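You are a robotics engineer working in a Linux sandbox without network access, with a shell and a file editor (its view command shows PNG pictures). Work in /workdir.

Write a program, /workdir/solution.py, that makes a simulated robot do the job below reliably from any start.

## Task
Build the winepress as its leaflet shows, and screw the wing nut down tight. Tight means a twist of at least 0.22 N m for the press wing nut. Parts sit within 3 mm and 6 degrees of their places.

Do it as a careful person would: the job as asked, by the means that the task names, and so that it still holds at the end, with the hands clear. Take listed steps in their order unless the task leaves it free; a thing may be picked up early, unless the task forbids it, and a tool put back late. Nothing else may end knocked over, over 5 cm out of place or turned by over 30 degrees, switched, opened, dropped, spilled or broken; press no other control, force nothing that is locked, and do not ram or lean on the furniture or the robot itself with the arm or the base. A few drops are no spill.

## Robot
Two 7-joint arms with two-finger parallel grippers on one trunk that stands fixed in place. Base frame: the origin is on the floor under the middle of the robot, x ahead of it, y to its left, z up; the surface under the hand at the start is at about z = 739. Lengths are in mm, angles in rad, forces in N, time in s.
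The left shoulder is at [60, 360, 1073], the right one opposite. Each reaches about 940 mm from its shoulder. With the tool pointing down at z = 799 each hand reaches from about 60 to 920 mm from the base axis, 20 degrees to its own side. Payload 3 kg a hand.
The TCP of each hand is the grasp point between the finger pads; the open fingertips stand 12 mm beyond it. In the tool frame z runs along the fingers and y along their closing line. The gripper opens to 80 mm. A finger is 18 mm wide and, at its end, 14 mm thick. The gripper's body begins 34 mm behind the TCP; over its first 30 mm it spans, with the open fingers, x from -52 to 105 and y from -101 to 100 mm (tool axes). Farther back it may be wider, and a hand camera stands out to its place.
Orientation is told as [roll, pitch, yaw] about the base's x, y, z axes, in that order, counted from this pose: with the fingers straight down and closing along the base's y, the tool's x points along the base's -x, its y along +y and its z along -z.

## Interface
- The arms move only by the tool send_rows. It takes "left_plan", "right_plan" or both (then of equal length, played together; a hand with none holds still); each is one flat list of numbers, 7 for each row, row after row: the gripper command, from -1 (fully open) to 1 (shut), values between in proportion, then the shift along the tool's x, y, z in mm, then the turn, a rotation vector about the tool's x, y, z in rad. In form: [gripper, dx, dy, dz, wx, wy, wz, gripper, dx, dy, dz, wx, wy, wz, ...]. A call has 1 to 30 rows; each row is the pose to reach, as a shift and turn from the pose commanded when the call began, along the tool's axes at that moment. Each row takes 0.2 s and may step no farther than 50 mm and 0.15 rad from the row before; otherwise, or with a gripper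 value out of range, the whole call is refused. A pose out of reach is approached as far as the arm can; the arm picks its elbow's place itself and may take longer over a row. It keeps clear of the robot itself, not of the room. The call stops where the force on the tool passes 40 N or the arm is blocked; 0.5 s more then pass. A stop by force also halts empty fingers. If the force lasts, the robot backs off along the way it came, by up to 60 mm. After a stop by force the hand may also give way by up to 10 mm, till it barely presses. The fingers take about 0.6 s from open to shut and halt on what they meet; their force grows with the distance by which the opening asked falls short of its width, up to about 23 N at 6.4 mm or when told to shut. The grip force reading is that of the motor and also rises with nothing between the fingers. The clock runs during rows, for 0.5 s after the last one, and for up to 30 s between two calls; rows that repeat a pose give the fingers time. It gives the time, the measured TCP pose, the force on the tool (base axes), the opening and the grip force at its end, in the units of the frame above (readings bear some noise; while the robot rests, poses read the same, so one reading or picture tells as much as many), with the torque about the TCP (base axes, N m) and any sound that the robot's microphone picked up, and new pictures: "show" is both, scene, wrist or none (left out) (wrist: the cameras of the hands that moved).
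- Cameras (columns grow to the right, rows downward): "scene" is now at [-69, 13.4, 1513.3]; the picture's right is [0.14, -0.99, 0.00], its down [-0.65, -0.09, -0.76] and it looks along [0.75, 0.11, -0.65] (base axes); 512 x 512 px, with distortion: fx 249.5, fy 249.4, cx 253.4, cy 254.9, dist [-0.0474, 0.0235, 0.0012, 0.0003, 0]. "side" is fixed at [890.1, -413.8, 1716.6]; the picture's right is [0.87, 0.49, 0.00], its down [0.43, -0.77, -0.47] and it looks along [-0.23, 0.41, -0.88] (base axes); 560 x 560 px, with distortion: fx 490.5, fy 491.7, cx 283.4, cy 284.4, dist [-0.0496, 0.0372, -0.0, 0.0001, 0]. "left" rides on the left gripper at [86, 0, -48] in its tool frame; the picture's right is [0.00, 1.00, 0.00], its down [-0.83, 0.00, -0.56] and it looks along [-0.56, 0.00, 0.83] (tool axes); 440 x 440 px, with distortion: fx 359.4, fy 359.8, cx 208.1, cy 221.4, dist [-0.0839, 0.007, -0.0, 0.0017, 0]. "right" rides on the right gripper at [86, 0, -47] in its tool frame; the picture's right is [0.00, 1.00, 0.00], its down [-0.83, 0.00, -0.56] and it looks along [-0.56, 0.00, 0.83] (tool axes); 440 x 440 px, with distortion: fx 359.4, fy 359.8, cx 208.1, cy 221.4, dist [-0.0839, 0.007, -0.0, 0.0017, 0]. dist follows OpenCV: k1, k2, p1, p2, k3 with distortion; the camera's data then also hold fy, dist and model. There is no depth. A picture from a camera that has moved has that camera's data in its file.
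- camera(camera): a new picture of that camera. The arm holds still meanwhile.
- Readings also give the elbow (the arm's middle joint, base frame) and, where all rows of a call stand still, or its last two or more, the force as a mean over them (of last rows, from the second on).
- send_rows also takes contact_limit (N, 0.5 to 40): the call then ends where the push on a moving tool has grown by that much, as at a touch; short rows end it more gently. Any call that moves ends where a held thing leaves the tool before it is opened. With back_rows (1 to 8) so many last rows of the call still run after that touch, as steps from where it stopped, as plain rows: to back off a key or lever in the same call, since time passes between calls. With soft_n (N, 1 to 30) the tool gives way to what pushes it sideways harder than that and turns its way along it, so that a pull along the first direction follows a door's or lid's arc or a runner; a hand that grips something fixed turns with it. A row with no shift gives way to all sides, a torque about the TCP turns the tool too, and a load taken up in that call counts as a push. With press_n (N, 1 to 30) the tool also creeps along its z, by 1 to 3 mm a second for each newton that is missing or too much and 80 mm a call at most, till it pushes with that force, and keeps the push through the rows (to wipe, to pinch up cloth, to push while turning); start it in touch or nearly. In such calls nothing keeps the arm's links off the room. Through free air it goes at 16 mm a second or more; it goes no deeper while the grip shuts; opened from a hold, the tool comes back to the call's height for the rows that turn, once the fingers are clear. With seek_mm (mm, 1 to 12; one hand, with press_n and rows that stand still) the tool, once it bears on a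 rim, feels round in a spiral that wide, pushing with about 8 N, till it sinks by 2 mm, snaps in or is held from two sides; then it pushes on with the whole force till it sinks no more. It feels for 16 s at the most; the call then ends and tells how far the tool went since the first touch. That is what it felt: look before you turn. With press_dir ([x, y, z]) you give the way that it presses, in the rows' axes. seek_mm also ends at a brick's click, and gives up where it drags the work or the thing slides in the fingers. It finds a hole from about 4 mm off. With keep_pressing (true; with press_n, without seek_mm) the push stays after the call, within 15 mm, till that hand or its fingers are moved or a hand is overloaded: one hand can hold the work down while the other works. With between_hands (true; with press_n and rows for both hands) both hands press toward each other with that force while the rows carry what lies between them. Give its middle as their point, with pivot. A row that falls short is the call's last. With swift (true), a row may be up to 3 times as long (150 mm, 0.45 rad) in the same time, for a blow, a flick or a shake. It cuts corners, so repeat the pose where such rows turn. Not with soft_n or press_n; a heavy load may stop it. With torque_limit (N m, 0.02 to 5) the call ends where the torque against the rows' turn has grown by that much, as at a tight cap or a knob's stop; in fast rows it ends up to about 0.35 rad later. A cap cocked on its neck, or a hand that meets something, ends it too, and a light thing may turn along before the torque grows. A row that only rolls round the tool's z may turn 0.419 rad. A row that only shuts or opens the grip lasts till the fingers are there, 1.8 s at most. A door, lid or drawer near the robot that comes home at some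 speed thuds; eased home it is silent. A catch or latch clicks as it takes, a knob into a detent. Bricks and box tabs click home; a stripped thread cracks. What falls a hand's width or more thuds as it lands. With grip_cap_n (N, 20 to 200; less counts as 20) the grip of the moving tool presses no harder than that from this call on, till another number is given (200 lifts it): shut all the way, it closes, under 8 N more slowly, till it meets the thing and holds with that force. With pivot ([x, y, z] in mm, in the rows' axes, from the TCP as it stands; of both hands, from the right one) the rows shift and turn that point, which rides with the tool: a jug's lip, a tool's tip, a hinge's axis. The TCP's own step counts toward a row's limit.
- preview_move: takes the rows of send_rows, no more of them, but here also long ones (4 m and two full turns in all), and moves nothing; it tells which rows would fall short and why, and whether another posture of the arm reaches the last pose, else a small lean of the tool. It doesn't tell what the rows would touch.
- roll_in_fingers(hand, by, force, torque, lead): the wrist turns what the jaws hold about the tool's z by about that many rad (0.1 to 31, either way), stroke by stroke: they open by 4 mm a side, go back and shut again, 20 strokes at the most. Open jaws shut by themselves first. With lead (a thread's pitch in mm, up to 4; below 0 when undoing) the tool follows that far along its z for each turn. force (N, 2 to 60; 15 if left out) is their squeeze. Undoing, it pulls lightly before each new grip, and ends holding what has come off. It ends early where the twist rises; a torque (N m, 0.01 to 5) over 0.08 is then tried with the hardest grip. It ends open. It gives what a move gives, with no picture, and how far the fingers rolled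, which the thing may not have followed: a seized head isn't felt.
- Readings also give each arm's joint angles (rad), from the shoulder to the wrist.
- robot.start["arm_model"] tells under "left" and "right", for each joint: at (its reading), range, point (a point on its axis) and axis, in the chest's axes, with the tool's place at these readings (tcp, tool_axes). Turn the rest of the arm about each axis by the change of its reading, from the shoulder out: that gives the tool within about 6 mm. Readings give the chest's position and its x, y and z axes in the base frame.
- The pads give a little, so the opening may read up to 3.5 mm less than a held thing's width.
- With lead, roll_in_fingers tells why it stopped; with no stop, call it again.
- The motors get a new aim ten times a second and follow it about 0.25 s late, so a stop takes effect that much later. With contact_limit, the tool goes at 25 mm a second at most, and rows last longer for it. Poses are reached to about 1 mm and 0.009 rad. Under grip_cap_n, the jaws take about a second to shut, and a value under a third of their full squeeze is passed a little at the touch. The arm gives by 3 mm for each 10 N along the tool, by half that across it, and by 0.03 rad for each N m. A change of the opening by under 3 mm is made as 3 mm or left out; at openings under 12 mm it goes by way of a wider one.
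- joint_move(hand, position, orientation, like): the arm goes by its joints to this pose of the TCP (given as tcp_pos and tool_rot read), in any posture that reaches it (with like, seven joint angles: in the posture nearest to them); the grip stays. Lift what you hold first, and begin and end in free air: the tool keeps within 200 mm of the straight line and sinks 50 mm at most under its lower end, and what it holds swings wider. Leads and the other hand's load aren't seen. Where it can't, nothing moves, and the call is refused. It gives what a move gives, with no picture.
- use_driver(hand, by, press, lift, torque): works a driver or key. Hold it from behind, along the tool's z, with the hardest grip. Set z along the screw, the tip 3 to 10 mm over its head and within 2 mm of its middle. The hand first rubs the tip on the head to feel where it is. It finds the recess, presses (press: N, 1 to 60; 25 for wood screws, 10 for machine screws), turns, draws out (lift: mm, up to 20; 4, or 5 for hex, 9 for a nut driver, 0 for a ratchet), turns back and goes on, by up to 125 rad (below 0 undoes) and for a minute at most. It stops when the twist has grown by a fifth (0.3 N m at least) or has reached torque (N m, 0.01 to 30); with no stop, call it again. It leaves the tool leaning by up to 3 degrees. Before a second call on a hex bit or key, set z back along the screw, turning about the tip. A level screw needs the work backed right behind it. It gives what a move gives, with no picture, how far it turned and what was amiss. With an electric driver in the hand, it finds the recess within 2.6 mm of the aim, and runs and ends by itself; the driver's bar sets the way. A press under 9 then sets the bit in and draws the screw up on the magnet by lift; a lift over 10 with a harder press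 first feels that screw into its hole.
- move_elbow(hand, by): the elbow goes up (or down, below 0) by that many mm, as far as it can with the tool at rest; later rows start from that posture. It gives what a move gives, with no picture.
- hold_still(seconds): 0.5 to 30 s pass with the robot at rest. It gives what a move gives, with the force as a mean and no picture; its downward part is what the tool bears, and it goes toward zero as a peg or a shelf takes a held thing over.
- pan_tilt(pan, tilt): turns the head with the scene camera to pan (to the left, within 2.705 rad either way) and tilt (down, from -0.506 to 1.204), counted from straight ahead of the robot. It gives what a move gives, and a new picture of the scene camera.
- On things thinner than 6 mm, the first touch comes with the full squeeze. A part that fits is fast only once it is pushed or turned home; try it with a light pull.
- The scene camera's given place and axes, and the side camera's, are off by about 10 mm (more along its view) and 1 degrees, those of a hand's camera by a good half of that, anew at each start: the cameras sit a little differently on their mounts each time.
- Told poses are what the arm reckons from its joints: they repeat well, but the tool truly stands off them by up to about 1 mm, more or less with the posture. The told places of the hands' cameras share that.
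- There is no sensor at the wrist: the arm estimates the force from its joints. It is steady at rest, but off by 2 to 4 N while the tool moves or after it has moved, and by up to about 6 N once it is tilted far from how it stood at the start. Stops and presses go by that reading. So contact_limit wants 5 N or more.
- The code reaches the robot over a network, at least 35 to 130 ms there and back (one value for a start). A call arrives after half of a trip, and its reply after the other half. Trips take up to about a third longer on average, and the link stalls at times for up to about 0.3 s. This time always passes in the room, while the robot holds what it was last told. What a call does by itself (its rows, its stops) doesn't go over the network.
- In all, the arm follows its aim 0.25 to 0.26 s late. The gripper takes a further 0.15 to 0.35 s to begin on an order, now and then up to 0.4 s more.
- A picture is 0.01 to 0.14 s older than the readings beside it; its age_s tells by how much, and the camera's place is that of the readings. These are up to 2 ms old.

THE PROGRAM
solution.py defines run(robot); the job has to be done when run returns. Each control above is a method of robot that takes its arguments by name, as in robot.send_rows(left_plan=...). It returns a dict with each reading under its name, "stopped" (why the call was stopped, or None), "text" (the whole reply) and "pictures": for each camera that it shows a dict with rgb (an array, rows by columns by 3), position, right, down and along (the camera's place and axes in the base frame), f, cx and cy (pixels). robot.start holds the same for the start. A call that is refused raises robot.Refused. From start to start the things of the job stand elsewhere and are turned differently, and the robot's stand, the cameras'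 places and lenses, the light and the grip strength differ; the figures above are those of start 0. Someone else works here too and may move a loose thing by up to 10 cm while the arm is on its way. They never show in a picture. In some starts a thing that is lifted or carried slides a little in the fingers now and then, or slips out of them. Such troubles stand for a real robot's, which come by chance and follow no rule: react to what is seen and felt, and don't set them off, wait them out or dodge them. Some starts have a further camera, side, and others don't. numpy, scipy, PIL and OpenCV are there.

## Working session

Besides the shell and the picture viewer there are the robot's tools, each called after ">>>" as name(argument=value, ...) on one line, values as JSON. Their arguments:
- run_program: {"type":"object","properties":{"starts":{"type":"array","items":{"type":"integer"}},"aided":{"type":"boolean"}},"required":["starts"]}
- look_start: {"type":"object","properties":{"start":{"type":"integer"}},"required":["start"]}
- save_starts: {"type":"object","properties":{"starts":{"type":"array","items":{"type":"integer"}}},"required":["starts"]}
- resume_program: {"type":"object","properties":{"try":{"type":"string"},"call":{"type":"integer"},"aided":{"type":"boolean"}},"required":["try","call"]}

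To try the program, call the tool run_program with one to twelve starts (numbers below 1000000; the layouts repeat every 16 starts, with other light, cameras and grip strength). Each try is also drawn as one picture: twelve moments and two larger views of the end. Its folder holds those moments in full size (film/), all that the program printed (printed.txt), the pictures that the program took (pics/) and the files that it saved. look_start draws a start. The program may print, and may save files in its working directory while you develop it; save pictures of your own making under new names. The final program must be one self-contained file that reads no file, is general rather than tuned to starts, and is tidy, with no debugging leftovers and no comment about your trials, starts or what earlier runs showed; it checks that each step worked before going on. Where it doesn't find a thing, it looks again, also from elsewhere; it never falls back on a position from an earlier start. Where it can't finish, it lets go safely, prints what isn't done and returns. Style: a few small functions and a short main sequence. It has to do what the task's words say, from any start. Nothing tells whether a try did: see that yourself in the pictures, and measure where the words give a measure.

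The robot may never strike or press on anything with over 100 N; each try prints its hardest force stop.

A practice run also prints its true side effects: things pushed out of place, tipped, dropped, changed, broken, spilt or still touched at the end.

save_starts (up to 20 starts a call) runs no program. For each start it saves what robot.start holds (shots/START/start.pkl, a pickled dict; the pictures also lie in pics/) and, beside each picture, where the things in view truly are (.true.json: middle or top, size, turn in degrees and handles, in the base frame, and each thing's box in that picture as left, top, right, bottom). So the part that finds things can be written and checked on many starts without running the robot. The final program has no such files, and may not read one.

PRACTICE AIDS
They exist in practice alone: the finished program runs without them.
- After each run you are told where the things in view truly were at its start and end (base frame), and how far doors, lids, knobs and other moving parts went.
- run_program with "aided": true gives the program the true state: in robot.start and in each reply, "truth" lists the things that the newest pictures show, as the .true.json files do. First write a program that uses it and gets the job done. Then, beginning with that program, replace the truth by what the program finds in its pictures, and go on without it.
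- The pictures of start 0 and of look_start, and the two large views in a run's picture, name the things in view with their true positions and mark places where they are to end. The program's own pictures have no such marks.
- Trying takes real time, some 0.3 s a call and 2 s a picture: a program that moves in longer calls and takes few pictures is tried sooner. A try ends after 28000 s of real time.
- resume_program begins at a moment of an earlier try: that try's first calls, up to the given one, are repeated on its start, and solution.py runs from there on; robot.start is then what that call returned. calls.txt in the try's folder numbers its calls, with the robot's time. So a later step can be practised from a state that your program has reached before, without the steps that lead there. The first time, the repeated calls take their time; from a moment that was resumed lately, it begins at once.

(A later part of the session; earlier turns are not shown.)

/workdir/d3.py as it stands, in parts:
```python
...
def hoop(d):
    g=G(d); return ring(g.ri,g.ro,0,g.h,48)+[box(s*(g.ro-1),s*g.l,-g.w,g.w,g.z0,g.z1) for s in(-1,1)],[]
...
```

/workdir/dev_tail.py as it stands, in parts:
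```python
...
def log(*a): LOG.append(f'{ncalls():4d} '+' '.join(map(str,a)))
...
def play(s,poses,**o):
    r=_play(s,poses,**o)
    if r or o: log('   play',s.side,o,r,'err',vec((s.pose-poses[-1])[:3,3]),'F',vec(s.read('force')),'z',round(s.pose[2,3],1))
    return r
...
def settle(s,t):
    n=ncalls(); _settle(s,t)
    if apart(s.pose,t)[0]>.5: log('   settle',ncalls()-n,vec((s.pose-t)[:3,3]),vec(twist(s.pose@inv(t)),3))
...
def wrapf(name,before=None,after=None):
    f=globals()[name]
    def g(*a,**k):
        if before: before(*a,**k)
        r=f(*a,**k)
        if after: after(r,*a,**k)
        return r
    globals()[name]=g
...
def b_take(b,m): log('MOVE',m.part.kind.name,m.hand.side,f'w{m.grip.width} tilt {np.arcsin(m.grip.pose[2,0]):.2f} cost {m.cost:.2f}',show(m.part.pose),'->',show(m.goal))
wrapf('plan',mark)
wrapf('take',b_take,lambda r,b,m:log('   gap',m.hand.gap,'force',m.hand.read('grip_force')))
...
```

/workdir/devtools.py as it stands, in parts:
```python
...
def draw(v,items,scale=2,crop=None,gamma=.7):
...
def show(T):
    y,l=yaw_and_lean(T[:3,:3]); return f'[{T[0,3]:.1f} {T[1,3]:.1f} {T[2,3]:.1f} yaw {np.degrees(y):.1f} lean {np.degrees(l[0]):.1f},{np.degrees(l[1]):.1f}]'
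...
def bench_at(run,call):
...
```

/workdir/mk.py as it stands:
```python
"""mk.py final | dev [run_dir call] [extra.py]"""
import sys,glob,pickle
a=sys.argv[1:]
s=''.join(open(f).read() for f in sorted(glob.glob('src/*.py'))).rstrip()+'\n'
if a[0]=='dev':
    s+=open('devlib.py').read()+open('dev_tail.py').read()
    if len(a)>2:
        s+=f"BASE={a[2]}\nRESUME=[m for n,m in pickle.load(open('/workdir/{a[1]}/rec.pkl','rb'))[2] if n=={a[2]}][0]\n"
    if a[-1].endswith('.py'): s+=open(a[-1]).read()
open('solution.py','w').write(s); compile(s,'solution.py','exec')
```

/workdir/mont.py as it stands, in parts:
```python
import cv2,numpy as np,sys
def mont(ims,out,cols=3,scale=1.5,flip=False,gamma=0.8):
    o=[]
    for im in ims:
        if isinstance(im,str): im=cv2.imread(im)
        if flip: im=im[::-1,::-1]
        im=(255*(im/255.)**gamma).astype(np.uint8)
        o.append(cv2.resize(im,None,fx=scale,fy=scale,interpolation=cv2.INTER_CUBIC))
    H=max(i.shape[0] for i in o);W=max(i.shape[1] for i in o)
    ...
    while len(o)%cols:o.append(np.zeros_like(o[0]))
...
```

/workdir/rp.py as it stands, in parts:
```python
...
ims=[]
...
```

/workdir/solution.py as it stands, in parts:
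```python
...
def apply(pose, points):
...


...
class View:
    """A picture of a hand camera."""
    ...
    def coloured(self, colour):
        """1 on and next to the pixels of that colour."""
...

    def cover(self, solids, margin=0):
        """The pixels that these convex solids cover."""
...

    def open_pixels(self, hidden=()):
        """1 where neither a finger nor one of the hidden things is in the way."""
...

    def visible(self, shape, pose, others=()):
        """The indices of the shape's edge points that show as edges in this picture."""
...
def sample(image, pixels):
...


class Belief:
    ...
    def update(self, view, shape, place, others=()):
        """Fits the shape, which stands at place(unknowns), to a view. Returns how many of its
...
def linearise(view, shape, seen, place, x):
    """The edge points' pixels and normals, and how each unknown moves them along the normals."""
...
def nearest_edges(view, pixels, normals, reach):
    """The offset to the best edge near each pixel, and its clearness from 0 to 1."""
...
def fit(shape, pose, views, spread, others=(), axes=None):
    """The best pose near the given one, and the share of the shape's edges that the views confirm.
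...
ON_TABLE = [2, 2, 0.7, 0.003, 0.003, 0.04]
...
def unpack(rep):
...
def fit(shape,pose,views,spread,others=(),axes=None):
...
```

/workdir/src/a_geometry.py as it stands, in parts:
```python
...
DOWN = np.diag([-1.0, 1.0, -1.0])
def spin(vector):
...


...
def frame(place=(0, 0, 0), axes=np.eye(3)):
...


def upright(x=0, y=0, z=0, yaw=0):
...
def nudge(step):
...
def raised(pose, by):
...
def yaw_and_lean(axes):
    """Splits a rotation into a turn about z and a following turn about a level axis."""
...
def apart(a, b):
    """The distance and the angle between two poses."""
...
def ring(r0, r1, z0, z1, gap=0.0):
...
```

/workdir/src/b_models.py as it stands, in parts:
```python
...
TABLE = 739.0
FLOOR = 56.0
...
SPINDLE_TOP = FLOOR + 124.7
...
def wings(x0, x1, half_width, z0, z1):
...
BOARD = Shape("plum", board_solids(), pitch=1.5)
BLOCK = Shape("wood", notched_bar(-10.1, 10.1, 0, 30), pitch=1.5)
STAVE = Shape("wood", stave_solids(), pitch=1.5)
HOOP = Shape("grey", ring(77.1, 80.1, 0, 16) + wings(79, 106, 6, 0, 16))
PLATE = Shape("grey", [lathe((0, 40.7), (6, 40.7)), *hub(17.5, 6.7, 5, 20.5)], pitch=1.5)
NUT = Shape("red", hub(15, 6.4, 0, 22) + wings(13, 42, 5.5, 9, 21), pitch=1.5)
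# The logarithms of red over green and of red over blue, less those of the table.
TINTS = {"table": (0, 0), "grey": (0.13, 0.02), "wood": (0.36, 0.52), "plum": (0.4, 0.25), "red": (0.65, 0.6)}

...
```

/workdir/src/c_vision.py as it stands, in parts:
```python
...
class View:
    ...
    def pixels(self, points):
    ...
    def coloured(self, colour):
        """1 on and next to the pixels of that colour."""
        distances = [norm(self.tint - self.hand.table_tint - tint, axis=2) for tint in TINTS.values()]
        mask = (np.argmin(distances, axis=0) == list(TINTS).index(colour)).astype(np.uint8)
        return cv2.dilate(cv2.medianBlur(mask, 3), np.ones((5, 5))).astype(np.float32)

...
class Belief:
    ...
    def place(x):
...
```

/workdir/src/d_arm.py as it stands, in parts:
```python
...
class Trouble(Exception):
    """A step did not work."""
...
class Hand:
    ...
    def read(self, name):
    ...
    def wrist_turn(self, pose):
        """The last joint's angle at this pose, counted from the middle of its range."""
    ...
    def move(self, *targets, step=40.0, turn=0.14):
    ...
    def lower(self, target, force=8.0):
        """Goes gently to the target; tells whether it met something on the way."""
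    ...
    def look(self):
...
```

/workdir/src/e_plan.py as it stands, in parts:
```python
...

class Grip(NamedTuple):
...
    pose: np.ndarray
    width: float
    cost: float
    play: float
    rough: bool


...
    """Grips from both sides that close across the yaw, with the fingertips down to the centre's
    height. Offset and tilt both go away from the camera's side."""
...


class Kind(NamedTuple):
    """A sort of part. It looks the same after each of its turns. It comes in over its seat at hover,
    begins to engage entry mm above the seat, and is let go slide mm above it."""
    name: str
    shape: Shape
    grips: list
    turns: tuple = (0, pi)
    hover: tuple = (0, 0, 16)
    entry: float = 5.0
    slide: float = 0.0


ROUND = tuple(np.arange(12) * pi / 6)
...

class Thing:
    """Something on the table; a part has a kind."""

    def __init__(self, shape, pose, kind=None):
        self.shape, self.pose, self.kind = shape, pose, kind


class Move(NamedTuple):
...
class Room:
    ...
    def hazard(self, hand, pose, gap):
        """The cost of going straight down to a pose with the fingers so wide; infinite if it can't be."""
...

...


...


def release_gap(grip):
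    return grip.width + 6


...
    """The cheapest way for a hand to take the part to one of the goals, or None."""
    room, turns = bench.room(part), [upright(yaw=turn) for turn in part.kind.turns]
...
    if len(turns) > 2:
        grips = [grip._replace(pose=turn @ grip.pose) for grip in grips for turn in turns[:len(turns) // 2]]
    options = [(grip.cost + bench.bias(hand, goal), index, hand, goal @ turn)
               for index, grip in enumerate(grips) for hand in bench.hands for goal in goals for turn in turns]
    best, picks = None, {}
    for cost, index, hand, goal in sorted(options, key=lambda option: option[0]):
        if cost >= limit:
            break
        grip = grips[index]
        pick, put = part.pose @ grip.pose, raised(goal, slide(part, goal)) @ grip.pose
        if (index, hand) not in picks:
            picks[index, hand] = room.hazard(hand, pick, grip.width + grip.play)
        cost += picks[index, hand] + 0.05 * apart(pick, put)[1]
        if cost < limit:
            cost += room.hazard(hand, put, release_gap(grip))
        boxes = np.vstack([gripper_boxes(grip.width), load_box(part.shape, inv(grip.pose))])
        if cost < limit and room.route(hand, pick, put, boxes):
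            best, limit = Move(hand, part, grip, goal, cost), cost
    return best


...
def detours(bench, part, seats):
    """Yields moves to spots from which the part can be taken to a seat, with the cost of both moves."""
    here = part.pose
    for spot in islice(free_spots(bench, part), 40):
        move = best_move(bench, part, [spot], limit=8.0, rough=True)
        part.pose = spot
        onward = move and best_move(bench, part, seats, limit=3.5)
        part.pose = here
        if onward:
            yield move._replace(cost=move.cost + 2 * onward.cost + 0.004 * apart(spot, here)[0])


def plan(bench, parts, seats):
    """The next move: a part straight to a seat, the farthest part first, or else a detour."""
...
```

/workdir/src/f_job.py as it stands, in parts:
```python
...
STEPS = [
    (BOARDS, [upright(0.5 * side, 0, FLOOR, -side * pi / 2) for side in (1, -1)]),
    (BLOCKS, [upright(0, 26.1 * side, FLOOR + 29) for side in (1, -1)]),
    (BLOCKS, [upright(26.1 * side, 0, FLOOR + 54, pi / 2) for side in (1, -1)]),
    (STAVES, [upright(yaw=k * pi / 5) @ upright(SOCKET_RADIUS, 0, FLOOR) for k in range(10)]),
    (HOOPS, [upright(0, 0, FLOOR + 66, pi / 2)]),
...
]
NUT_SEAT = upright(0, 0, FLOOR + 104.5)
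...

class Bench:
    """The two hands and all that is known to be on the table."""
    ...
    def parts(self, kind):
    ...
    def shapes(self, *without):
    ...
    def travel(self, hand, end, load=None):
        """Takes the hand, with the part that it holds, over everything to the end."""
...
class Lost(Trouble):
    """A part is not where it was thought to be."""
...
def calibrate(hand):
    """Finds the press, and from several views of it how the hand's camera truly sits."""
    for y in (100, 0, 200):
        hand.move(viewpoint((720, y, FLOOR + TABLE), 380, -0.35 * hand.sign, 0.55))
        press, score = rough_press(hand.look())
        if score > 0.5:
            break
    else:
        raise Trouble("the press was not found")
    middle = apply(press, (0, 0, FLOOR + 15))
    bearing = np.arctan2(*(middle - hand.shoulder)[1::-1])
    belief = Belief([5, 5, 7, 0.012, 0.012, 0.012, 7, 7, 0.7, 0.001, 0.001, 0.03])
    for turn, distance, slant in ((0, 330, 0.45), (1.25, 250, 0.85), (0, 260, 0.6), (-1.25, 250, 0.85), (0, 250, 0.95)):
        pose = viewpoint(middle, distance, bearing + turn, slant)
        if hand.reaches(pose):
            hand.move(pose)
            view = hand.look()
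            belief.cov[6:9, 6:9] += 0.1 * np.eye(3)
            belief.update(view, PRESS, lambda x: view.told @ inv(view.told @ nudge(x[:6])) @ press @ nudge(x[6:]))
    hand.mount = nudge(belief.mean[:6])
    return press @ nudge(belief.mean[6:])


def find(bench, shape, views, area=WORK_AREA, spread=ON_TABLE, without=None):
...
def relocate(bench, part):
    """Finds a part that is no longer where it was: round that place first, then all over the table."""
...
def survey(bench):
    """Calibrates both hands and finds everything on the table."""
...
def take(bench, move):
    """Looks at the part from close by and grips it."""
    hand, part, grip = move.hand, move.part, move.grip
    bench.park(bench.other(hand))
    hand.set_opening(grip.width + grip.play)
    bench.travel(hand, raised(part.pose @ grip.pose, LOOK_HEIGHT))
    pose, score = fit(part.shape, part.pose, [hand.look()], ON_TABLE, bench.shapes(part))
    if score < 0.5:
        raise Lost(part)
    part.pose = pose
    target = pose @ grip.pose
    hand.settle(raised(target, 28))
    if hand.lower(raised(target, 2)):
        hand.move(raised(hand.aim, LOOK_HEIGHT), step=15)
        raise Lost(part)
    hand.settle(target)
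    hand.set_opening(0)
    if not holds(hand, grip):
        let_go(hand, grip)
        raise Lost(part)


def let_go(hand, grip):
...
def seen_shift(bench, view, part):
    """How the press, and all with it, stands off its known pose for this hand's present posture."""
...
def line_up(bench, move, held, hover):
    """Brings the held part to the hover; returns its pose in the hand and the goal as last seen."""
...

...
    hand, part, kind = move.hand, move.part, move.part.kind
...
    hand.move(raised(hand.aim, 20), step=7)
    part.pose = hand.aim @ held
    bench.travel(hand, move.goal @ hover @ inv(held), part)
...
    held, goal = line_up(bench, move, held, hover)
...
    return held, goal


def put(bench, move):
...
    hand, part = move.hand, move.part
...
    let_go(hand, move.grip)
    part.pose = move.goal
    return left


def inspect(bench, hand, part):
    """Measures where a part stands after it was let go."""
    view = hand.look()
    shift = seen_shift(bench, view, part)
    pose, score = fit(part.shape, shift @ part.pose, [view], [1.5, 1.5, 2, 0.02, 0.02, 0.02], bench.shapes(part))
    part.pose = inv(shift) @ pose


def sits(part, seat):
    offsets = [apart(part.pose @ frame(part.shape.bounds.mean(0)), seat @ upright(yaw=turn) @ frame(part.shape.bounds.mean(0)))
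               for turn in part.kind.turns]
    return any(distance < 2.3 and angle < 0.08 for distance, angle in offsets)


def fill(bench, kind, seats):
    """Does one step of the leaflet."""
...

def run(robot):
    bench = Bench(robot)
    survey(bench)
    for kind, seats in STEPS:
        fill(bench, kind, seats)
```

```bash
cd /workdir
python - <<'E'
p='src/b_models.py'; s=open(p).read()
s=s.replace('ring(77, 80.4, 0, 16) + wings(79.4, 106, 5.6, 0, 16)','ring(77.1, 80.1, 0, 16) + wings(79, 106, 6, 0, 16)')
open(p,'w').write(s)
p='src/e_plan.py'; s=open(p).read()
a=s.index('class Grip(NamedTuple)'); b=s.index('class Thing')
s=s[:a]+'''class Grip(NamedTuple):
    """A way to hold a part: the tool's pose in the part's frame, the width between the pads and how
    much wider they open on the way to it. A rough grip only serves to shift the part on the table."""
    pose: np.ndarray
    width: float
    cost: float
    play: float
    rough: bool


def pinches(centre, yaw, width, tilts, offset=0.0, cost=0.0, play=14.0, rough=False):
    """Grips from both sides that close across the yaw, with the fingertips down to the centre's
    height. Offset and tilt both go away from the camera's side."""
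    poses = [frame((offset, 0, 11.5 * np.cos(t) + 9 * abs(np.sin(t))), spin([0, t, 0]) @ DOWN) for t in tilts]
    return [Grip(upright(*centre, yaw + side) @ pose, width, cost + abs(tilt) - 0.2 * tilt, play, rough)
            for side in (0, pi) for pose, tilt in zip(poses, tilts)]


class Kind(NamedTuple):
    """A sort of part. It looks the same after each of its turns. It comes in over its seat at hover,
    begins to engage entry mm above the seat, and is let go slide mm above it."""
    name: str
    shape: Shape
    grips: list
    turns: tuple = (0, pi)
    hover: tuple = (0, 0, 16)
    entry: float = 5.0
    slide: float = 0.0


ROUND = tuple(np.arange(12) * pi / 6)
TILTS = (0, 0.2, -0.2, 0.35, -0.35, 0.5, -0.5)
BOARD_GRIPS = [*pinches((0, 25.65, 20.5), 0, 20.1, (0.3, 0.4, 0.55), offset=26),
               *pinches((0, 25.65, 20.5), 0, 20.1, TILTS, cost=0.5)]
BLOCK_GRIPS = [*pinches((0, 0, 8), 0, 20.2, (0.3, 0.4, 0.55), offset=26),
               *pinches((0, 0, 8), 0, 20.2, TILTS, cost=0.5),
               *pinches((0, 0, 26), pi / 2, 30, TILTS, cost=2, play=8, rough=True),
               *pinches((39.9, 0, 26), pi / 2, 5, TILTS, cost=3, play=8, rough=True),
               *pinches((-39.9, 0, 26), pi / 2, 5, TILTS, cost=3, play=8, rough=True)]
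STAVE_GRIPS = [*pinches((0, 0, 80), pi / 2, 10, (0, 0.15, -0.15, 0.3, -0.3)),
               *pinches((0, 0, 70), 0, 34, TILTS, cost=0.6)]
HOOP_GRIPS = [grip for x in (-91.5, 91.5) for grip in pinches((x, 0, 8), pi / 2, 29, TILTS)]
PLATE_GRIPS = pinches((0, 0, 8), 0, 35, (0, 0.15, -0.15, 0.3, -0.3, 0.45, -0.45, 0.6, 0.75))
NUT_GRIPS = [*pinches((0, 0, 3.5), 0, 30, (0,)), *pinches((0, 0, 3.5), 0, 30, TILTS[1:], rough=True)]

BOARDS = Kind("board", BOARD, BOARD_GRIPS, turns=(0,), hover=(0, 7, 27), entry=18)
BLOCKS = Kind("block", BLOCK, BLOCK_GRIPS)
STAVES = Kind("stave", STAVE, STAVE_GRIPS, hover=(0, 0, 27), entry=18, slide=5)
HOOPS = Kind("hoop", HOOP, HOOP_GRIPS, hover=(0, 0, 42), entry=32, slide=25.5)
PLATES = Kind("plate", PLATE, PLATE_GRIPS, turns=ROUND, hover=(0, 0, 50), entry=41)
NUTS = Kind("wing nut", NUT, NUT_GRIPS, hover=(0, 0, 10), entry=0)


'''+s[b:]
s=s.replace('''def best_move(bench, part, goals, limit):''','''def best_move(bench, part, goals, limit, rough=False):''')
s=s.replace('''    grips = part.kind.grips
''','''    grips = [grip for grip in part.kind.grips if rough or not grip.rough]
''')
s=s.replace("raised(goal, part.kind.slide) @ grip.pose","raised(goal, slide(part, goal)) @ grip.pose")
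s=s.replace('''def release_gap(grip):''','''def on_table(pose):
    return pose[2, 3] < TABLE + 4


def slide(part, goal):
    return 0.0 if on_table(goal) else part.kind.slide


def release_gap(grip):''')
s=s.replace("best_move(bench, part, [spot], limit=8.0)","best_move(bench, part, [spot], limit=8.0, rough=True)")
open(p,'w').write(s)
p='src/f_job.py'; s=open(p).read()
a=s.index('def put(bench'); b=s.index('def inspect')
s=s[:a]+'''def carry(bench, move):
    """Carries the part to just above its goal; returns its pose in the hand and the goal as seen."""
    hand, part, kind = move.hand, move.part, move.part.kind
    hover, held = upright(z=15) if on_table(move.goal) else upright(*kind.hover), inv(move.grip.pose)
    hand.move(raised(hand.aim, 20), step=7)
    part.pose = hand.aim @ held
    bench.travel(hand, move.goal @ hover @ inv(held), part)
    if on_table(move.goal):
        return held, move.goal
    held, goal = line_up(bench, move, held, hover)
    hand.settle(raised(goal, kind.entry + 2.5) @ inv(held))
    return held, goal


def put(bench, move):
    """Sets the part in at its goal and lets go."""
    hand, part = move.hand, move.part
    held, goal = carry(bench, move)
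    hand.lower(raised(goal, slide(part, goal) or -1.0) @ inv(held))
    left = (inv(goal) @ hand.pose @ held)[2, 3] - slide(part, goal)
    let_go(hand, move.grip)
    part.pose = move.goal
    return left


'''+s[b:]
s=s.replace("NUT_SEAT = upright(0, 0, FLOOR + 104.5)","NUT_SEAT = upright(0, 0, FLOOR + 104.5)\nNUT_START = upright(0, 0, SPINDLE_TOP)")
open(p,'w').write(s)
E
cat > x1.py <<'E'
def _run(robot):
    b=Bench(robot); survey(b)
    for kind,seats in STEPS[4:]: fill(b,kind,seats)
    nut=b.parts(NUTS)[0]; seats=[b.press.pose@NUT_START@upright(yaw=y) for y in (0,pi/2)]
    while True:
        m=plan(b,[nut],seats); take(b,m)
        if not on_table(m.goal): break
        put(b,m); inspect(b,m.hand,nut)
    h=m.hand; m=m._replace(goal=m.goal@upright(yaw=2.6-h.wrist_turn(m.goal@m.grip.pose)))
    held,goal=carry(b,m)
    def st(t): log(t,show(inv(b.press.pose)@h.pose@held),'F',h.read('force'),'T',h.read('torque'),h.gap,h.reading['stopped'],h.reading['text'][-150:] if 'sound' in h.reading['text'] else '')
    st('above'); h.lower(raised(goal,-15)@inv(held),6); st('down'); h.look()
    for k in range(5):
        h.play([h.aim@nudge([0,0,.064*i,0,0,.1*i]) for i in range(1,11)],torque_limit=.4); st('turn')
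    h.look(); let_go(h,m.grip); nut.pose=h.pose@held; nut.pose=raised(nut.pose,-55); inspect(b,h,nut)
E
python mk.py dev runs/011_start0 657 x1.py
```

```text
(no output)
```

>>> resume_program(try="011_start0", call=657, aided=true)

```text
start 0: the program ran to its end; ended at 950 s after 50 calls; force stops 0; side effects: none; picture: runs/013_start0/film.png
truly, at the start (base frame, mm): press stave middle [698.0, 258.0, 798.0], turned 0.0 degrees; press stave middle [748.0, 258.0, 798.0], turned 0.0 degrees; press stave middle [798.0, 257.0, 798.0], turned 0.0 degrees; press stave middle [848.0, 257.0, 798.0], turned 0.0 degrees; press stave middle [898.0, 256.0, 798.0], turned 0.0 degrees; press stave middle [615.0, -104.0, 798.0], turned 4.0 degrees; press stave middle [665.0, -100.0, 798.0], turned 4.0 degrees; press stave middle [715.0, -97.0, 798.0], turned 4.0 degrees; press stave middle [765.0, -94.0, 798.0], turned 4.0 degrees; press stave middle [815.0, -91.0, 798.0], turned 4.0 degrees; press hoop middle [721.0, 433.0, 747.0], turned -22.0 degrees; half moon board middle [560.0, -244.0, 756.0], turned -89.0 degrees; half moon board middle [661.0, -220.0, 756.0], turned -77.0 degrees; notched press block middle [771.0, -175.0, 754.0], turned 3.0 degrees; notched press block middle [806.0, -223.0, 754.0], turned 8.0 degrees; notched press block middle [807.0, -278.0, 754.0], turned -12.0 degrees
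truly, at the end (base frame, mm): press stave middle [665.0, 60.0, 844.0], turned 35.0 degrees; press stave middle [651.0, 100.0, 844.0], turned 0.0 degrees; press stave middle [665.0, 140.0, 844.0], turned -37.0 degrees; press stave middle [741.0, 165.0, 844.0], turned 72.0 degrees; press stave middle [699.0, 165.0, 844.0], turned -73.0 degrees; press stave middle [776.0, 58.0, 844.0], turned -36.0 degrees; press stave middle [789.0, 99.0, 844.0], turned 0.0 degrees; press stave middle [776.0, 141.0, 844.0], turned 35.0 degrees; press stave middle [698.0, 33.0, 844.0], turned 72.0 degrees; press stave middle [742.0, 33.0, 844.0], turned -72.0 degrees; press hoop middle [721.0, 98.0, 869.0], turned -92.0 degrees; half moon board middle [690.0, 100.0, 812.0], turned 90.0 degrees; half moon board middle [750.0, 100.0, 812.0], turned -90.0 degrees; notched press block middle [746.0, 100.0, 864.0], turned 90.0 degrees; notched press block middle [720.0, 74.0, 839.0], turned 0.0 degrees; notched press block middle [720.0, 126.0, 839.0], turned 0.0 degrees
EXC Trouble('a hoop is askew') at run:1187 _run:1196 fill:1065
```

```bash
cd /workdir && cut -c1-190 runs/013_start0/log.txt; C=$(grep 'fit HOOP' runs/013_start0/log.txt | awk '{print $1}' | tail -4 | tr '\n' ' '); python rp.py 013_start0 $C
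```

```text
 657 MOVE hoop left w29 tilt 0.35 cost 0.86 [719.5 433.3 739.6 y-21.8 l-0.0,-0.1] -> [719.7 100.8 860.8 y-89.8 l0.0,-0.0]
 663    fit HOOP 0.39 (0.5 0.1 -0.1) (0.0 -0.1 0.0) [720.0 433.4 739.4 y-21.7 l0.0,-0.2]
 675 relocated [719.8 433.4 739.3 y158.5 l0.0,-0.1]
 675 MOVE hoop left w29 tilt 0.35 cost 0.86 [719.8 433.4 739.3 y158.5 l0.0,-0.1] -> [719.7 100.8 860.8 y90.2 l0.0,-0.0]
 681    fit HOOP 0.60 (0.2 -0.4 0.0) (-0.1 0.1 -0.3) [720.0 433.0 739.3 y158.1 l-0.0,-0.0]
 686    play left {'contact_limit': 8.0} None err (-0.3 0.4 0.6) F (1.1 1.9 -0.6) z 763.8
 691    settle 5 (-0.2 -0.0 -1.1) (0.003 0.003 -0.001)
 692    gap 29.1 force 22.9
 698    fit PRESS 0.86 (-0.3 0.3 -0.0) (-0.0 0.0 -0.1) [719.4 101.3 738.8 y0.1 l0.0,-0.0]
 698    fit HOOP 0.70 (1.2 -0.1 0.1) (0.1 -0.9 0.4) tool
 702    play left {'contact_limit': 8.0} None err (-0.1 0.2 -0.3) F (-0.2 -0.1 -2.0) z 907.9
 705    put -0.5980346300764232
 707    fit PRESS 0.65 (-0.3 0.3 0.1) (-0.0 -0.0 -0.0) [719.4 101.2 738.9 y0.1 l0.0,-0.0]
 707    fit HOOP 0.64 (0.9 -2.3 0.1) (1.1 0.4 -2.7) [720.3 98.9 861.0 y87.4 l1.1,0.4]
 707    stands [0.9 -2.3 122.1 y87.3 l1.1,0.4] ([721.0, 98.0, 869.0], -92.0, 0, [861.0, 878.0])
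 707 EXC Trouble('a hoop is askew') at run:1187 _run:1196 fill:1065
EXC Trouble('a hoop is askew') at run:1187 _run:1196 fill:1065
```

View /workdir/v/a.png

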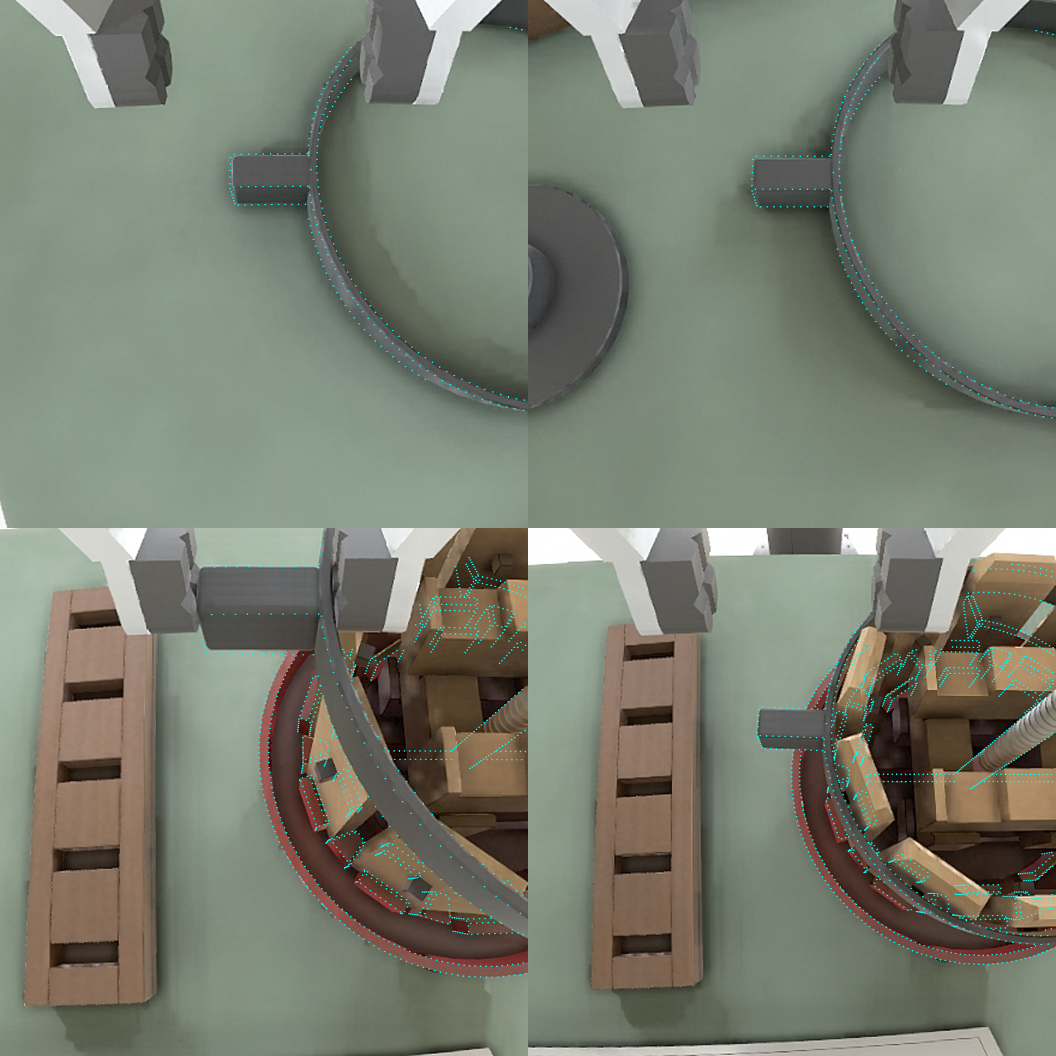

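```bash
cd /workdir && cat >> devtools.py <<'E'
def view_at(run,call):
    st,calls,marks=pickle.load(open(f'/workdir/runs/{run}/rec.pkl','rb'))
    import re
    base=int(re.findall(r'BASE=(\d+)',open(f'/workdir/runs/{run}/solution.py').read())[-1])
    b=bench_at(run,call); name,kw,rep=calls[call-base-1]; h=[h for h in b.hands if h.side==kw['camera']][0]
    h.reading.update(calls[call-base-2][2]); p=unpack(rep)['pictures'][h.side]; v=View(p,h); v.rgb=p['rgb']; return b,v
E
cat > q.py <<'E'
from devtools import *
for c in (663,681):
    b,v=view_at('013_start0',c); part=b.parts(HOOPS)[0]; T,sc=fit(HOOP,part.pose,[v],ON_TABLE)
    seen=v.visible(HOOP,T); pix,n,_=linearise(v,HOOP,seen,lambda x:T,np.zeros(1)); o,st=nearest_edges(v,pix,n,1.5); col=sample(v.coloured('grey'),pix[None])[0]
    P=HOOP.points[seen]; r=norm(P[:,:2],axis=1)
    print(c,sc,'col',col.mean(),'st',st.mean(),'close',(abs(o)<.8).mean(),v.hand.table_tint)
    for nm,k in dict(intop=(r<78)&(P[:,2]>15),outtop=(r>78)&(r<81)&(P[:,2]>15),inbot=(r<78)&(P[:,2]<1),outbot=(r>78)&(r<81)&(P[:,2]<1),lug=r>81).items():
        if k.any(): print('  ',nm,k.sum(),f'{col[k].mean():.2f} {st[k].mean():.2f} {np.abs(o[k]).mean():.2f}')
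    m=v.cover([apply(T,c) for c in HOOP.corners])>0; print(np.median(v.tint[m&(v.open_pixels()>0)],0)-v.hand.table_tint,np.median(v.tint,(0,1))-v.hand.table_tint)
E
python q.py
```

```text
663 0.38700862977562883 col 0.7441895 st 0.90026456 close 0.6390243902439025 [-0.13  0.02]
   intop 61 1.00 1.00 0.83
   outtop 62 1.00 0.79 0.37
   inbot 12 0.13 1.00 0.38
   outbot 29 0.09 0.95 0.58
   lug 41 0.62 0.86 0.70
[ 0.092 -0.027] [-0.014 -0.026]
681 0.6036036394644475 col 0.77064276 st 0.9676539 close 0.8260869565217391 [-0.13  0.02]
   intop 63 1.01 0.99 0.43
   outtop 64 1.00 1.00 0.40
   inbot 14 0.04 0.98 0.54
   outbot 25 0.17 0.99 0.26
   lug 41 0.67 0.87 0.62
[ 0.089 -0.025] [-0.001 -0.007]
```

```bash
cd /workdir && python - <<'E'
p='src/b_models.py'; s=open(p).read()
s=s.replace('"grey": (0.13, 0.02)','"grey": (0.11, 0)')
open(p,'w').write(s)
p='src/c_vision.py'; s=open(p).read()
s=s.replace('''        distances = [norm(self.tint - self.hand.table_tint - tint, axis=2) for tint in TINTS.values()]
        mask = (np.argmin(distances, axis=0) == list(TINTS).index(colour)).astype(np.uint8)
''','''        distances = {name: norm(self.tint - self.hand.table_tint - tint, axis=2) for name, tint in TINTS.items()}
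        mask = (distances[colour] < np.min(list(distances.values()), axis=0) + 0.03).astype(np.uint8)
''')
open(p,'w').write(s)
p='src/e_plan.py'; s=open(p).read()
s=s.replace('''PLATE_GRIPS =''','''LUG_GRIPS = pinches((0, 0, 4), 0, 12, TILTS, offset=-94)
PLATE_GRIPS =''')
open(p,'w').write(s)
p='src/f_job.py'; s=open(p).read()
a=s.index('def sits(part'); b=s.index('def run(robot)')
s=s[:a]+'''def nearest_turn(part, seat):
    """The seat, turned as the part that lies in it is."""
    return min((seat @ upright(yaw=turn) for turn in part.kind.turns), key=lambda goal: apart(part.pose, goal)[1])


def misfit(part, seat):
    """By how much the part's middle is off its place in the seat, and by what angle."""
    middle = frame(part.shape.bounds.mean(0))
    distance, angle = apart(part.pose @ middle, nearest_turn(part, seat) @ middle)
    return distance, norm(yaw_and_lean(part.pose[:3, :3])[1]) if part.kind is PLATES else angle


def sits(part, seat):
    distance, angle = misfit(part, seat)
    return distance < (1.5 if part.kind is HOOPS else 2.3) and angle < 0.07


def true_up(bench, hoop, seat):
    """Shifts the hoop, which is round the staves already, by a lug to its very place."""
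    room = bench.room(hoop)
    moves = [Move(hand, hoop, grip, nearest_turn(hoop, seat),
                  grip.cost + room.hazard(hand, hoop.pose @ grip.pose, grip.width + grip.play))
             for hand in bench.hands for grip in LUG_GRIPS]
    move = min(moves, key=lambda move: move.cost)
    if move.cost == np.inf:
        raise Trouble("the hoop is askew and out of reach")
    take(bench, move)
    move.hand.lower(hoop.seen @ move.goal @ move.grip.pose, force=12)
    let_go(move.hand, move.grip)
    hoop.pose = move.goal
    return move


def fill(bench, kind, seats):
    """Does one step of the leaflet."""
    every_seat = [bench.press.pose @ seat for sort, places in STEPS if sort is kind for seat in places]
    seats = [bench.press.pose @ seat for seat in seats]
    for _ in range(2 * len(seats) + 3):
        empty = [seat for seat in seats if not any(sits(part, seat) for part in bench.parts(kind))]
        if not empty:
            return
        loose = [part for part in bench.parts(kind) if not any(sits(part, seat) for seat in every_seat)]
        askew = [part for part in loose if any(misfit(part, seat)[0] < 20 for seat in empty)]
        try:
            if askew and kind is HOOPS:
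                move = true_up(bench, askew[0], empty[0])
            else:
                move = plan(bench, askew[:1] or loose, empty)
                take(bench, move)
                put(bench, move)
            inspect(bench, move.hand, move.part)
        except Lost as lost:
            relocate(bench, lost.part)
    raise Trouble(f"not every {kind.name} is in its place")


'''+s[b:]
s=s.replace('''    pose, score = fit(part.shape, part.pose, [hand.look()], ON_TABLE, bench.shapes(part))
    if score < 0.5:
        raise Lost(part)
    part.pose = pose
''','''    view = hand.look()
    pose, score = fit(part.shape, part.pose, [view], ON_TABLE, bench.shapes(part))
    if score < 0.5:
        raise Lost(part)
    part.pose = pose
    part.seen = seen_shift(bench, view, part)
''')
open(p,'w').write(s)
p='dev_tail.py'; s=open(p).read()
s=s.replace("wrapf('plan',mark)","wrapf('plan',mark); wrapf('true_up',mark)")
open(p,'w').write(s)
E
python mk.py dev runs/011_start0 657 x1.py
```

```text
(no output)
```

>>> resume_program(try="011_start0", call=657, aided=true)

```text
start 0: the program ran to its end; ended at 1106 s after 177 calls; force stops 0; side effects: none; picture: runs/014_start0/film.png
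truly, at the start (base frame, mm): press stave middle [698.0, 258.0, 798.0], turned 0.0 degrees; press stave middle [748.0, 258.0, 798.0], turned 0.0 degrees; press stave middle [798.0, 257.0, 798.0], turned 0.0 degrees; press stave middle [848.0, 257.0, 798.0], turned 0.0 degrees; press stave middle [898.0, 256.0, 798.0], turned 0.0 degrees; press stave middle [615.0, -104.0, 798.0], turned 4.0 degrees; press stave middle [665.0, -100.0, 798.0], turned 4.0 degrees; press stave middle [715.0, -97.0, 798.0], turned 4.0 degrees; press stave middle [765.0, -94.0, 798.0], turned 4.0 degrees; press stave middle [815.0, -91.0, 798.0], turned 4.0 degrees; press hoop middle [721.0, 433.0, 747.0], turned -22.0 degrees; half moon board middle [560.0, -244.0, 756.0], turned -89.0 degrees; half moon board middle [661.0, -220.0, 756.0], turned -77.0 degrees; notched press block middle [771.0, -175.0, 754.0], turned 3.0 degrees; notched press block middle [806.0, -223.0, 754.0], turned 8.0 degrees; notched press block middle [807.0, -278.0, 754.0], turned -12.0 degrees
truly, at the end (base frame, mm): press stave middle [665.0, 60.0, 844.0], turned 36.0 degrees; press stave middle [651.0, 100.0, 844.0], turned 0.0 degrees; press stave middle [664.0, 140.0, 844.0], turned -36.0 degrees; press stave middle [741.0, 166.0, 844.0], turned 72.0 degrees; press stave middle [699.0, 165.0, 844.0], turned -72.0 degrees; press stave middle [776.0, 59.0, 844.0], turned -36.0 degrees; press stave middle [789.0, 99.0, 844.0], turned 0.0 degrees; press stave middle [776.0, 140.0, 844.0], turned 36.0 degrees; press stave middle [699.0, 34.0, 844.0], turned 72.0 degrees; press stave middle [741.0, 34.0, 844.0], turned -72.0 degrees; press hoop middle [719.0, 100.0, 869.0], turned -90.0 degrees;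 half moon board middle [690.0, 100.0, 812.0], turned 90.0 degrees; half moon board middle [750.0, 100.0, 812.0], turned -90.0 degrees; notched press block middle [746.0, 100.0, 864.0], turned 90.0 degrees; notched press block middle [720.0, 74.0, 839.0], turned 0.0 degrees; notched press block middle [720.0, 126.0, 839.0], turned 0.0 degrees
```

```bash
cd /workdir && cut -c1-190 runs/014_start0/log.txt | grep -v settle
```

```text
 657 MOVE hoop left w29 tilt 0.35 cost 0.86 [719.5 433.3 739.6 y-21.8 l-0.0,-0.1] -> [719.7 100.8 860.8 y-89.8 l0.0,-0.0]
 663    fit HOOP 0.58 (0.5 0.1 -0.1) (0.0 -0.0 0.0) [720.0 433.4 739.5 y-21.8 l-0.0,-0.1]
 663    fit PRESS 0.00 (0.0 0.0 0.0) (0.0 -0.0 0.0) [719.7 100.9 738.8 y0.2 l0.0,-0.0]
 669    play left {'contact_limit': 8.0} None err (-0.6 0.1 -0.5) F (-0.5 -2.9 0.5) z 762.7
 674    gap 29.0 force 22.8
 680    fit PRESS 0.78 (0.6 -0.2 0.0) (0.0 -0.0 -0.0) [720.3 100.7 738.9 y0.1 l0.0,-0.0]
 680    fit HOOP 0.70 (2.0 0.2 0.9) (-0.2 -1.2 0.8) tool
 683    fit PRESS 0.80 (0.7 -0.2 -0.1) (0.0 -0.0 -0.1) [720.4 100.8 738.8 y0.1 l0.0,-0.0]
 683    fit HOOP 0.72 (0.1 0.1 0.1) (0.1 0.3 0.2) tool
 686    fit PRESS 0.81 (0.7 -0.4 0.0) (0.0 -0.0 -0.0) [720.4 100.5 738.8 y0.2 l0.0,-0.0]
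 686    fit HOOP 0.73 (0.3 -0.3 -0.1) (0.1 0.2 0.2) tool
 692    play left {'contact_limit': 8.0} None err (-0.2 -0.2 0.2) F (-1.3 -1.1 -3.4) z 909.1
 695    put 0.059714020790135436
 697    fit PRESS 0.67 (0.7 -0.3 0.1) (0.0 -0.0 -0.1) [720.4 100.6 738.9 y0.1 l0.1,-0.0]
 697    fit HOOP 0.56 (-0.6 2.0 0.5) (-0.1 -0.4 -1.6) [719.7 102.5 861.4 y-91.5 l-0.0,-0.5]
 697    stands [-0.6 2.0 122.5 y-91.6 l-0.1,-0.4] ([720.0, 102.0, 869.0], -92.0, 0, [861.0, 877.0])
 697 MOVE hoop left w12 tilt 0.00 cost 0.00 [719.1 102.9 861.3 y-91.4 l-0.1,-0.5] -> [719.7 100.8 860.8 y-89.8 l0.0,-0.0]
 703    fit HOOP 0.69 (0.7 -0.1 -0.8) (-0.1 0.1 -0.0) [719.7 102.8 860.5 y-91.5 l-0.2,-0.4]
 703    fit PRESS 0.84 (0.2 -0.4 -0.3) (-0.0 -0.0 -0.0) [720.0 100.5 738.5 y0.2 l0.0,-0.1]
 709    play left {'contact_limit': 8.0} None err (-0.7 -0.2 -0.4) F (0.2 -0.1 1.6) z 877.3
 715    gap 11.9 force 23.2
 716    play left {'contact_limit': 12} None err (-0.4 0.3 -0.4) F (-0.4 -1.6 -1.3) z 875.7
 721    fit PRESS 0.82 (0.3 -0.5 -0.3) (0.0 -0.1 0.0) [720.0 100.4 738.5 y0.2 l0.0,-0.1]
 721    fit HOOP 0.69 (-0.7 -0.6 -0.2) (-0.6 0.1 -0.0) [719.2 99.8 860.3 y-89.8 l-0.6,-0.0]
 721    stands [-0.7 -0.6 121.8 y-90.0 l-0.6,0.1] ([719.0, 100.0, 869.0], -90.0, 0, [861.0, 877.0])
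 721 MOVE plate left w35 tilt 0.45 cost 0.95 [911.8 398.8 739.6 y-64.8 l-0.0,0.1] -> [719.7 100.8 878.8 y-59.8 l0.0,-0.0]
 727    fit PLATE 0.76 (-0.8 -1.1 -1.6) (-0.0 -0.0 -0.1) [910.9 397.7 737.9 y-64.9 l-0.0,0.0]
 727    fit PRESS 0.00 (0.0 0.0 0.0) (0.0 -0.0 0.0) [719.7 100.9 738.8 y0.2 l0.0,-0.0]
 733    play left {'contact_limit': 8.0} None err (0.3 -0.2 -0.6) F (0.8 -0.7 3.3) z 761.6
 739    gap 33.6 force 23.3
 745    fit PRESS 0.78 (0.0 0.2 -0.2) (-0.0 0.0 -0.1) [719.7 101.1 738.6 y0.1 l0.0,-0.0]
 745    fit PLATE 0.75 (-1.0 -0.5 0.2) (0.1 0.7 0.0) tool
 751    play left {'contact_limit': 8.0} None err (0.1 -0.2 0.0) F (1.7 1.8 0.0) z 900.5
 754    put -0.9951316381648105
 756    fit PRESS 0.71 (0.2 -0.1 0.1) (-0.0 -0.0 -0.1) [720.0 100.8 738.9 y0.1 l0.0,-0.0]
 756    fit PLATE 0.78 (-0.0 -0.4 -1.8) (0.2 0.2 -0.0) [719.9 100.5 877.1 y-59.9 l0.2,0.2]
 756    stands [-0.0 -0.4 138.2 y-60.0 l0.2,0.2]
 756 MOVE wing nut right w30 tilt 0.00 cost 1.64 [639.7 -331.8 739.2 y2.4 l-0.0,0.0] -> [580.0 -200.0 739.0 y2.4 l0.0,0.0]
 765    fit NUT 0.73 (-0.6 -0.4 -0.5) (0.0 -0.0 0.3) [639.1 -332.3 738.8 y2.7 l-0.0,0.0]
 765    fit PRESS 0.00 (0.0 0.0 0.0) (0.0 -0.0 0.0) [719.7 100.9 738.8 y0.2 l0.0,-0.0]
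 771    play right {'contact_limit': 8.0} None err (0.6 0.2 0.1) F (1.6 0.3 -2.1) z 755.9
 777    gap 30.0 force 22.9
 782    play right {'contact_limit': 8.0} None err (0.4 -0.2 0.9) F (1.6 -0.5 1.0) z 753.9
 785    put -0.10000000000002274
 787    fit PRESS 0.00 (0.0 0.0 0.0) (0.0 -0.0 0.0) [719.7 100.9 738.8 y0.2 l0.0,-0.0]
 787    fit NUT 0.68 (1.3 1.0 -0.5) (-0.1 -0.1 -0.1) [581.3 -199.0 738.5 y2.3 l-0.1,-0.1]
 787    stands [-139.4 -299.4 -0.1 y2.1 l-0.2,-0.1]
 787 MOVE wing nut left w30 tilt 0.00 cost 0.56 [581.3 -199.0 738.5 y2.3 l-0.1,-0.1] -> [719.7 100.8 919.5 y0.2 l0.0,-0.0]
 796    fit NUT 0.74 (-0.2 -0.8 -0.4) (0.0 -0.0 0.1) [581.1 -199.8 738.0 y2.4 l-0.1,-0.1]
 796    fit PRESS 0.00 (0.0 0.0 0.0) (0.0 -0.0 0.0) [719.7 100.9 738.8 y0.2 l0.0,-0.0]
 802    play left {'contact_limit': 8.0} None err (0.0 0.3 0.3) F (0.2 0.1 1.3) z 755.3
 805    gap 30.0 force 22.6
 811    fit PRESS 0.70 (0.3 -0.2 0.2) (0.0 0.0 -0.0) [720.0 100.7 739.0 y0.2 l0.0,-0.0]
 811    fit NUT 0.63 (0.5 -0.1 -2.5) (-0.1 -1.5 -0.1) tool
 814    fit PRESS 0.67 (0.4 -0.2 0.2) (0.0 0.0 -0.1) [720.1 100.7 739.0 y0.1 l0.0,0.0]
 814    fit NUT 0.64 (-0.3 -0.1 -0.5) (-0.1 -0.3 -0.1) tool
 819 above [-0.1 -0.0 183.3 y82.3 l-0.1,0.1] F [ 0.1 -1.  -0.9] T [ 0.08  0.15 -0.04] 30.0 None 
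 820    play left {'contact_limit': 6} stopped in row 3 (left hand): the force on the tool changed by as much as was asked; the commanded pose now lies on the row's line, as far along as the
 820 down [1.0 0.1 181.1 y82.3 l-0.1,0.1] F [-1.3 -1.3 -3. ] T [0.06 0.06 0.03] 30.0 stopped in row 3 (left hand): the force on the tool changed by as much as was asked; the commanded pose n
 823    play left {'torque_limit': 0.4} None err (0.0 -0.2 -0.2) F (-1.9 -1.0 -0.8) z 931.1
 823 turn [0.7 -0.1 180.2 y25.2 l-0.6,-1.2] F [-1.9 -1.  -0.8] T [-0.06 -0.09  0.03] 30.0 None 
 824    play left {'torque_limit': 0.4} None err (-0.4 -0.2 -0.3) F (1.4 -1.5 -2.3) z 930.3
 824 turn [0.3 0.1 179.4 y-32.0 l-2.4,-1.8] F [ 1.4 -1.5 -2.3] T [ 0.03  0.31 -0.08] 30.0 None 
 825    play left {'torque_limit': 0.4} None err (-0.5 -0.2 -0.5) F (-0.2 -0.2 -3.1) z 929.5
 825 turn [0.2 0.2 178.6 y-89.6 l-3.6,-0.1] F [-0.2 -0.2 -3.1] T [-0.02  0.07  0.02] 30.0 None 
 826    play left {'torque_limit': 0.4} None err (-0.6 -0.3 -0.1) F (-0.8 -1.6 -3.4) z 929.2
 826 turn [0.4 0.1 178.3 y-147.1 l-3.1,1.4] F [-0.8 -1.6 -3.4] T [ 0.03 -0.01  0.15] 30.0 None 
 827    play left {'torque_limit': 0.4} None err (0.1 0.1 -0.1) F (0.2 -1.5 -2.8) z 928.6
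 827 turn [1.2 0.4 177.7 y155.9 l-1.2,2.0] F [ 0.2 -1.5 -2.8] T [ 0.08  0.04 -0.08] 30.0 None 
 834    fit PRESS 0.62 (-0.1 -0.1 0.2) (-0.0 0.0 -0.0) [719.7 100.9 739.0 y0.2 l0.0,-0.0]
 834    fit NUT 0.51 (0.5 -0.4 -6.9) (-0.2 -1.3 0.0) [720.5 99.9 910.1 y155.6 l-1.4,0.7]
 834    stands [0.9 -0.9 171.1 y155.4 l-1.4,0.7]
```

```bash
cd /workdir && cat > q.py <<'E'
from devtools import *
ims=[]
for c,sh in ((727,PLATE),(756,PLATE),(765,NUT),(811,NUT),(829,NUT),(834,NUT)):
    b,v=view_at('014_start0',c)
    im=draw(v,[],3,gamma=.55); t=[t for t in b.things if t.shape is sh][0]
    P=apply(t.pose,[0,0,10]) if c in(727,765) else np.array([720,100,890 if c==756 else 925]); u=(1320-3*v.pixels(P[None])[0]).astype(int); u=np.clip(u,270,1050)
    ims.append(im[u[1]-270:u[1]+270,u[0]-270:u[0]+270])
mont(ims,'v/a.png',3,.85,gamma=1)
E
python q.py
```

```text
(no output)
```

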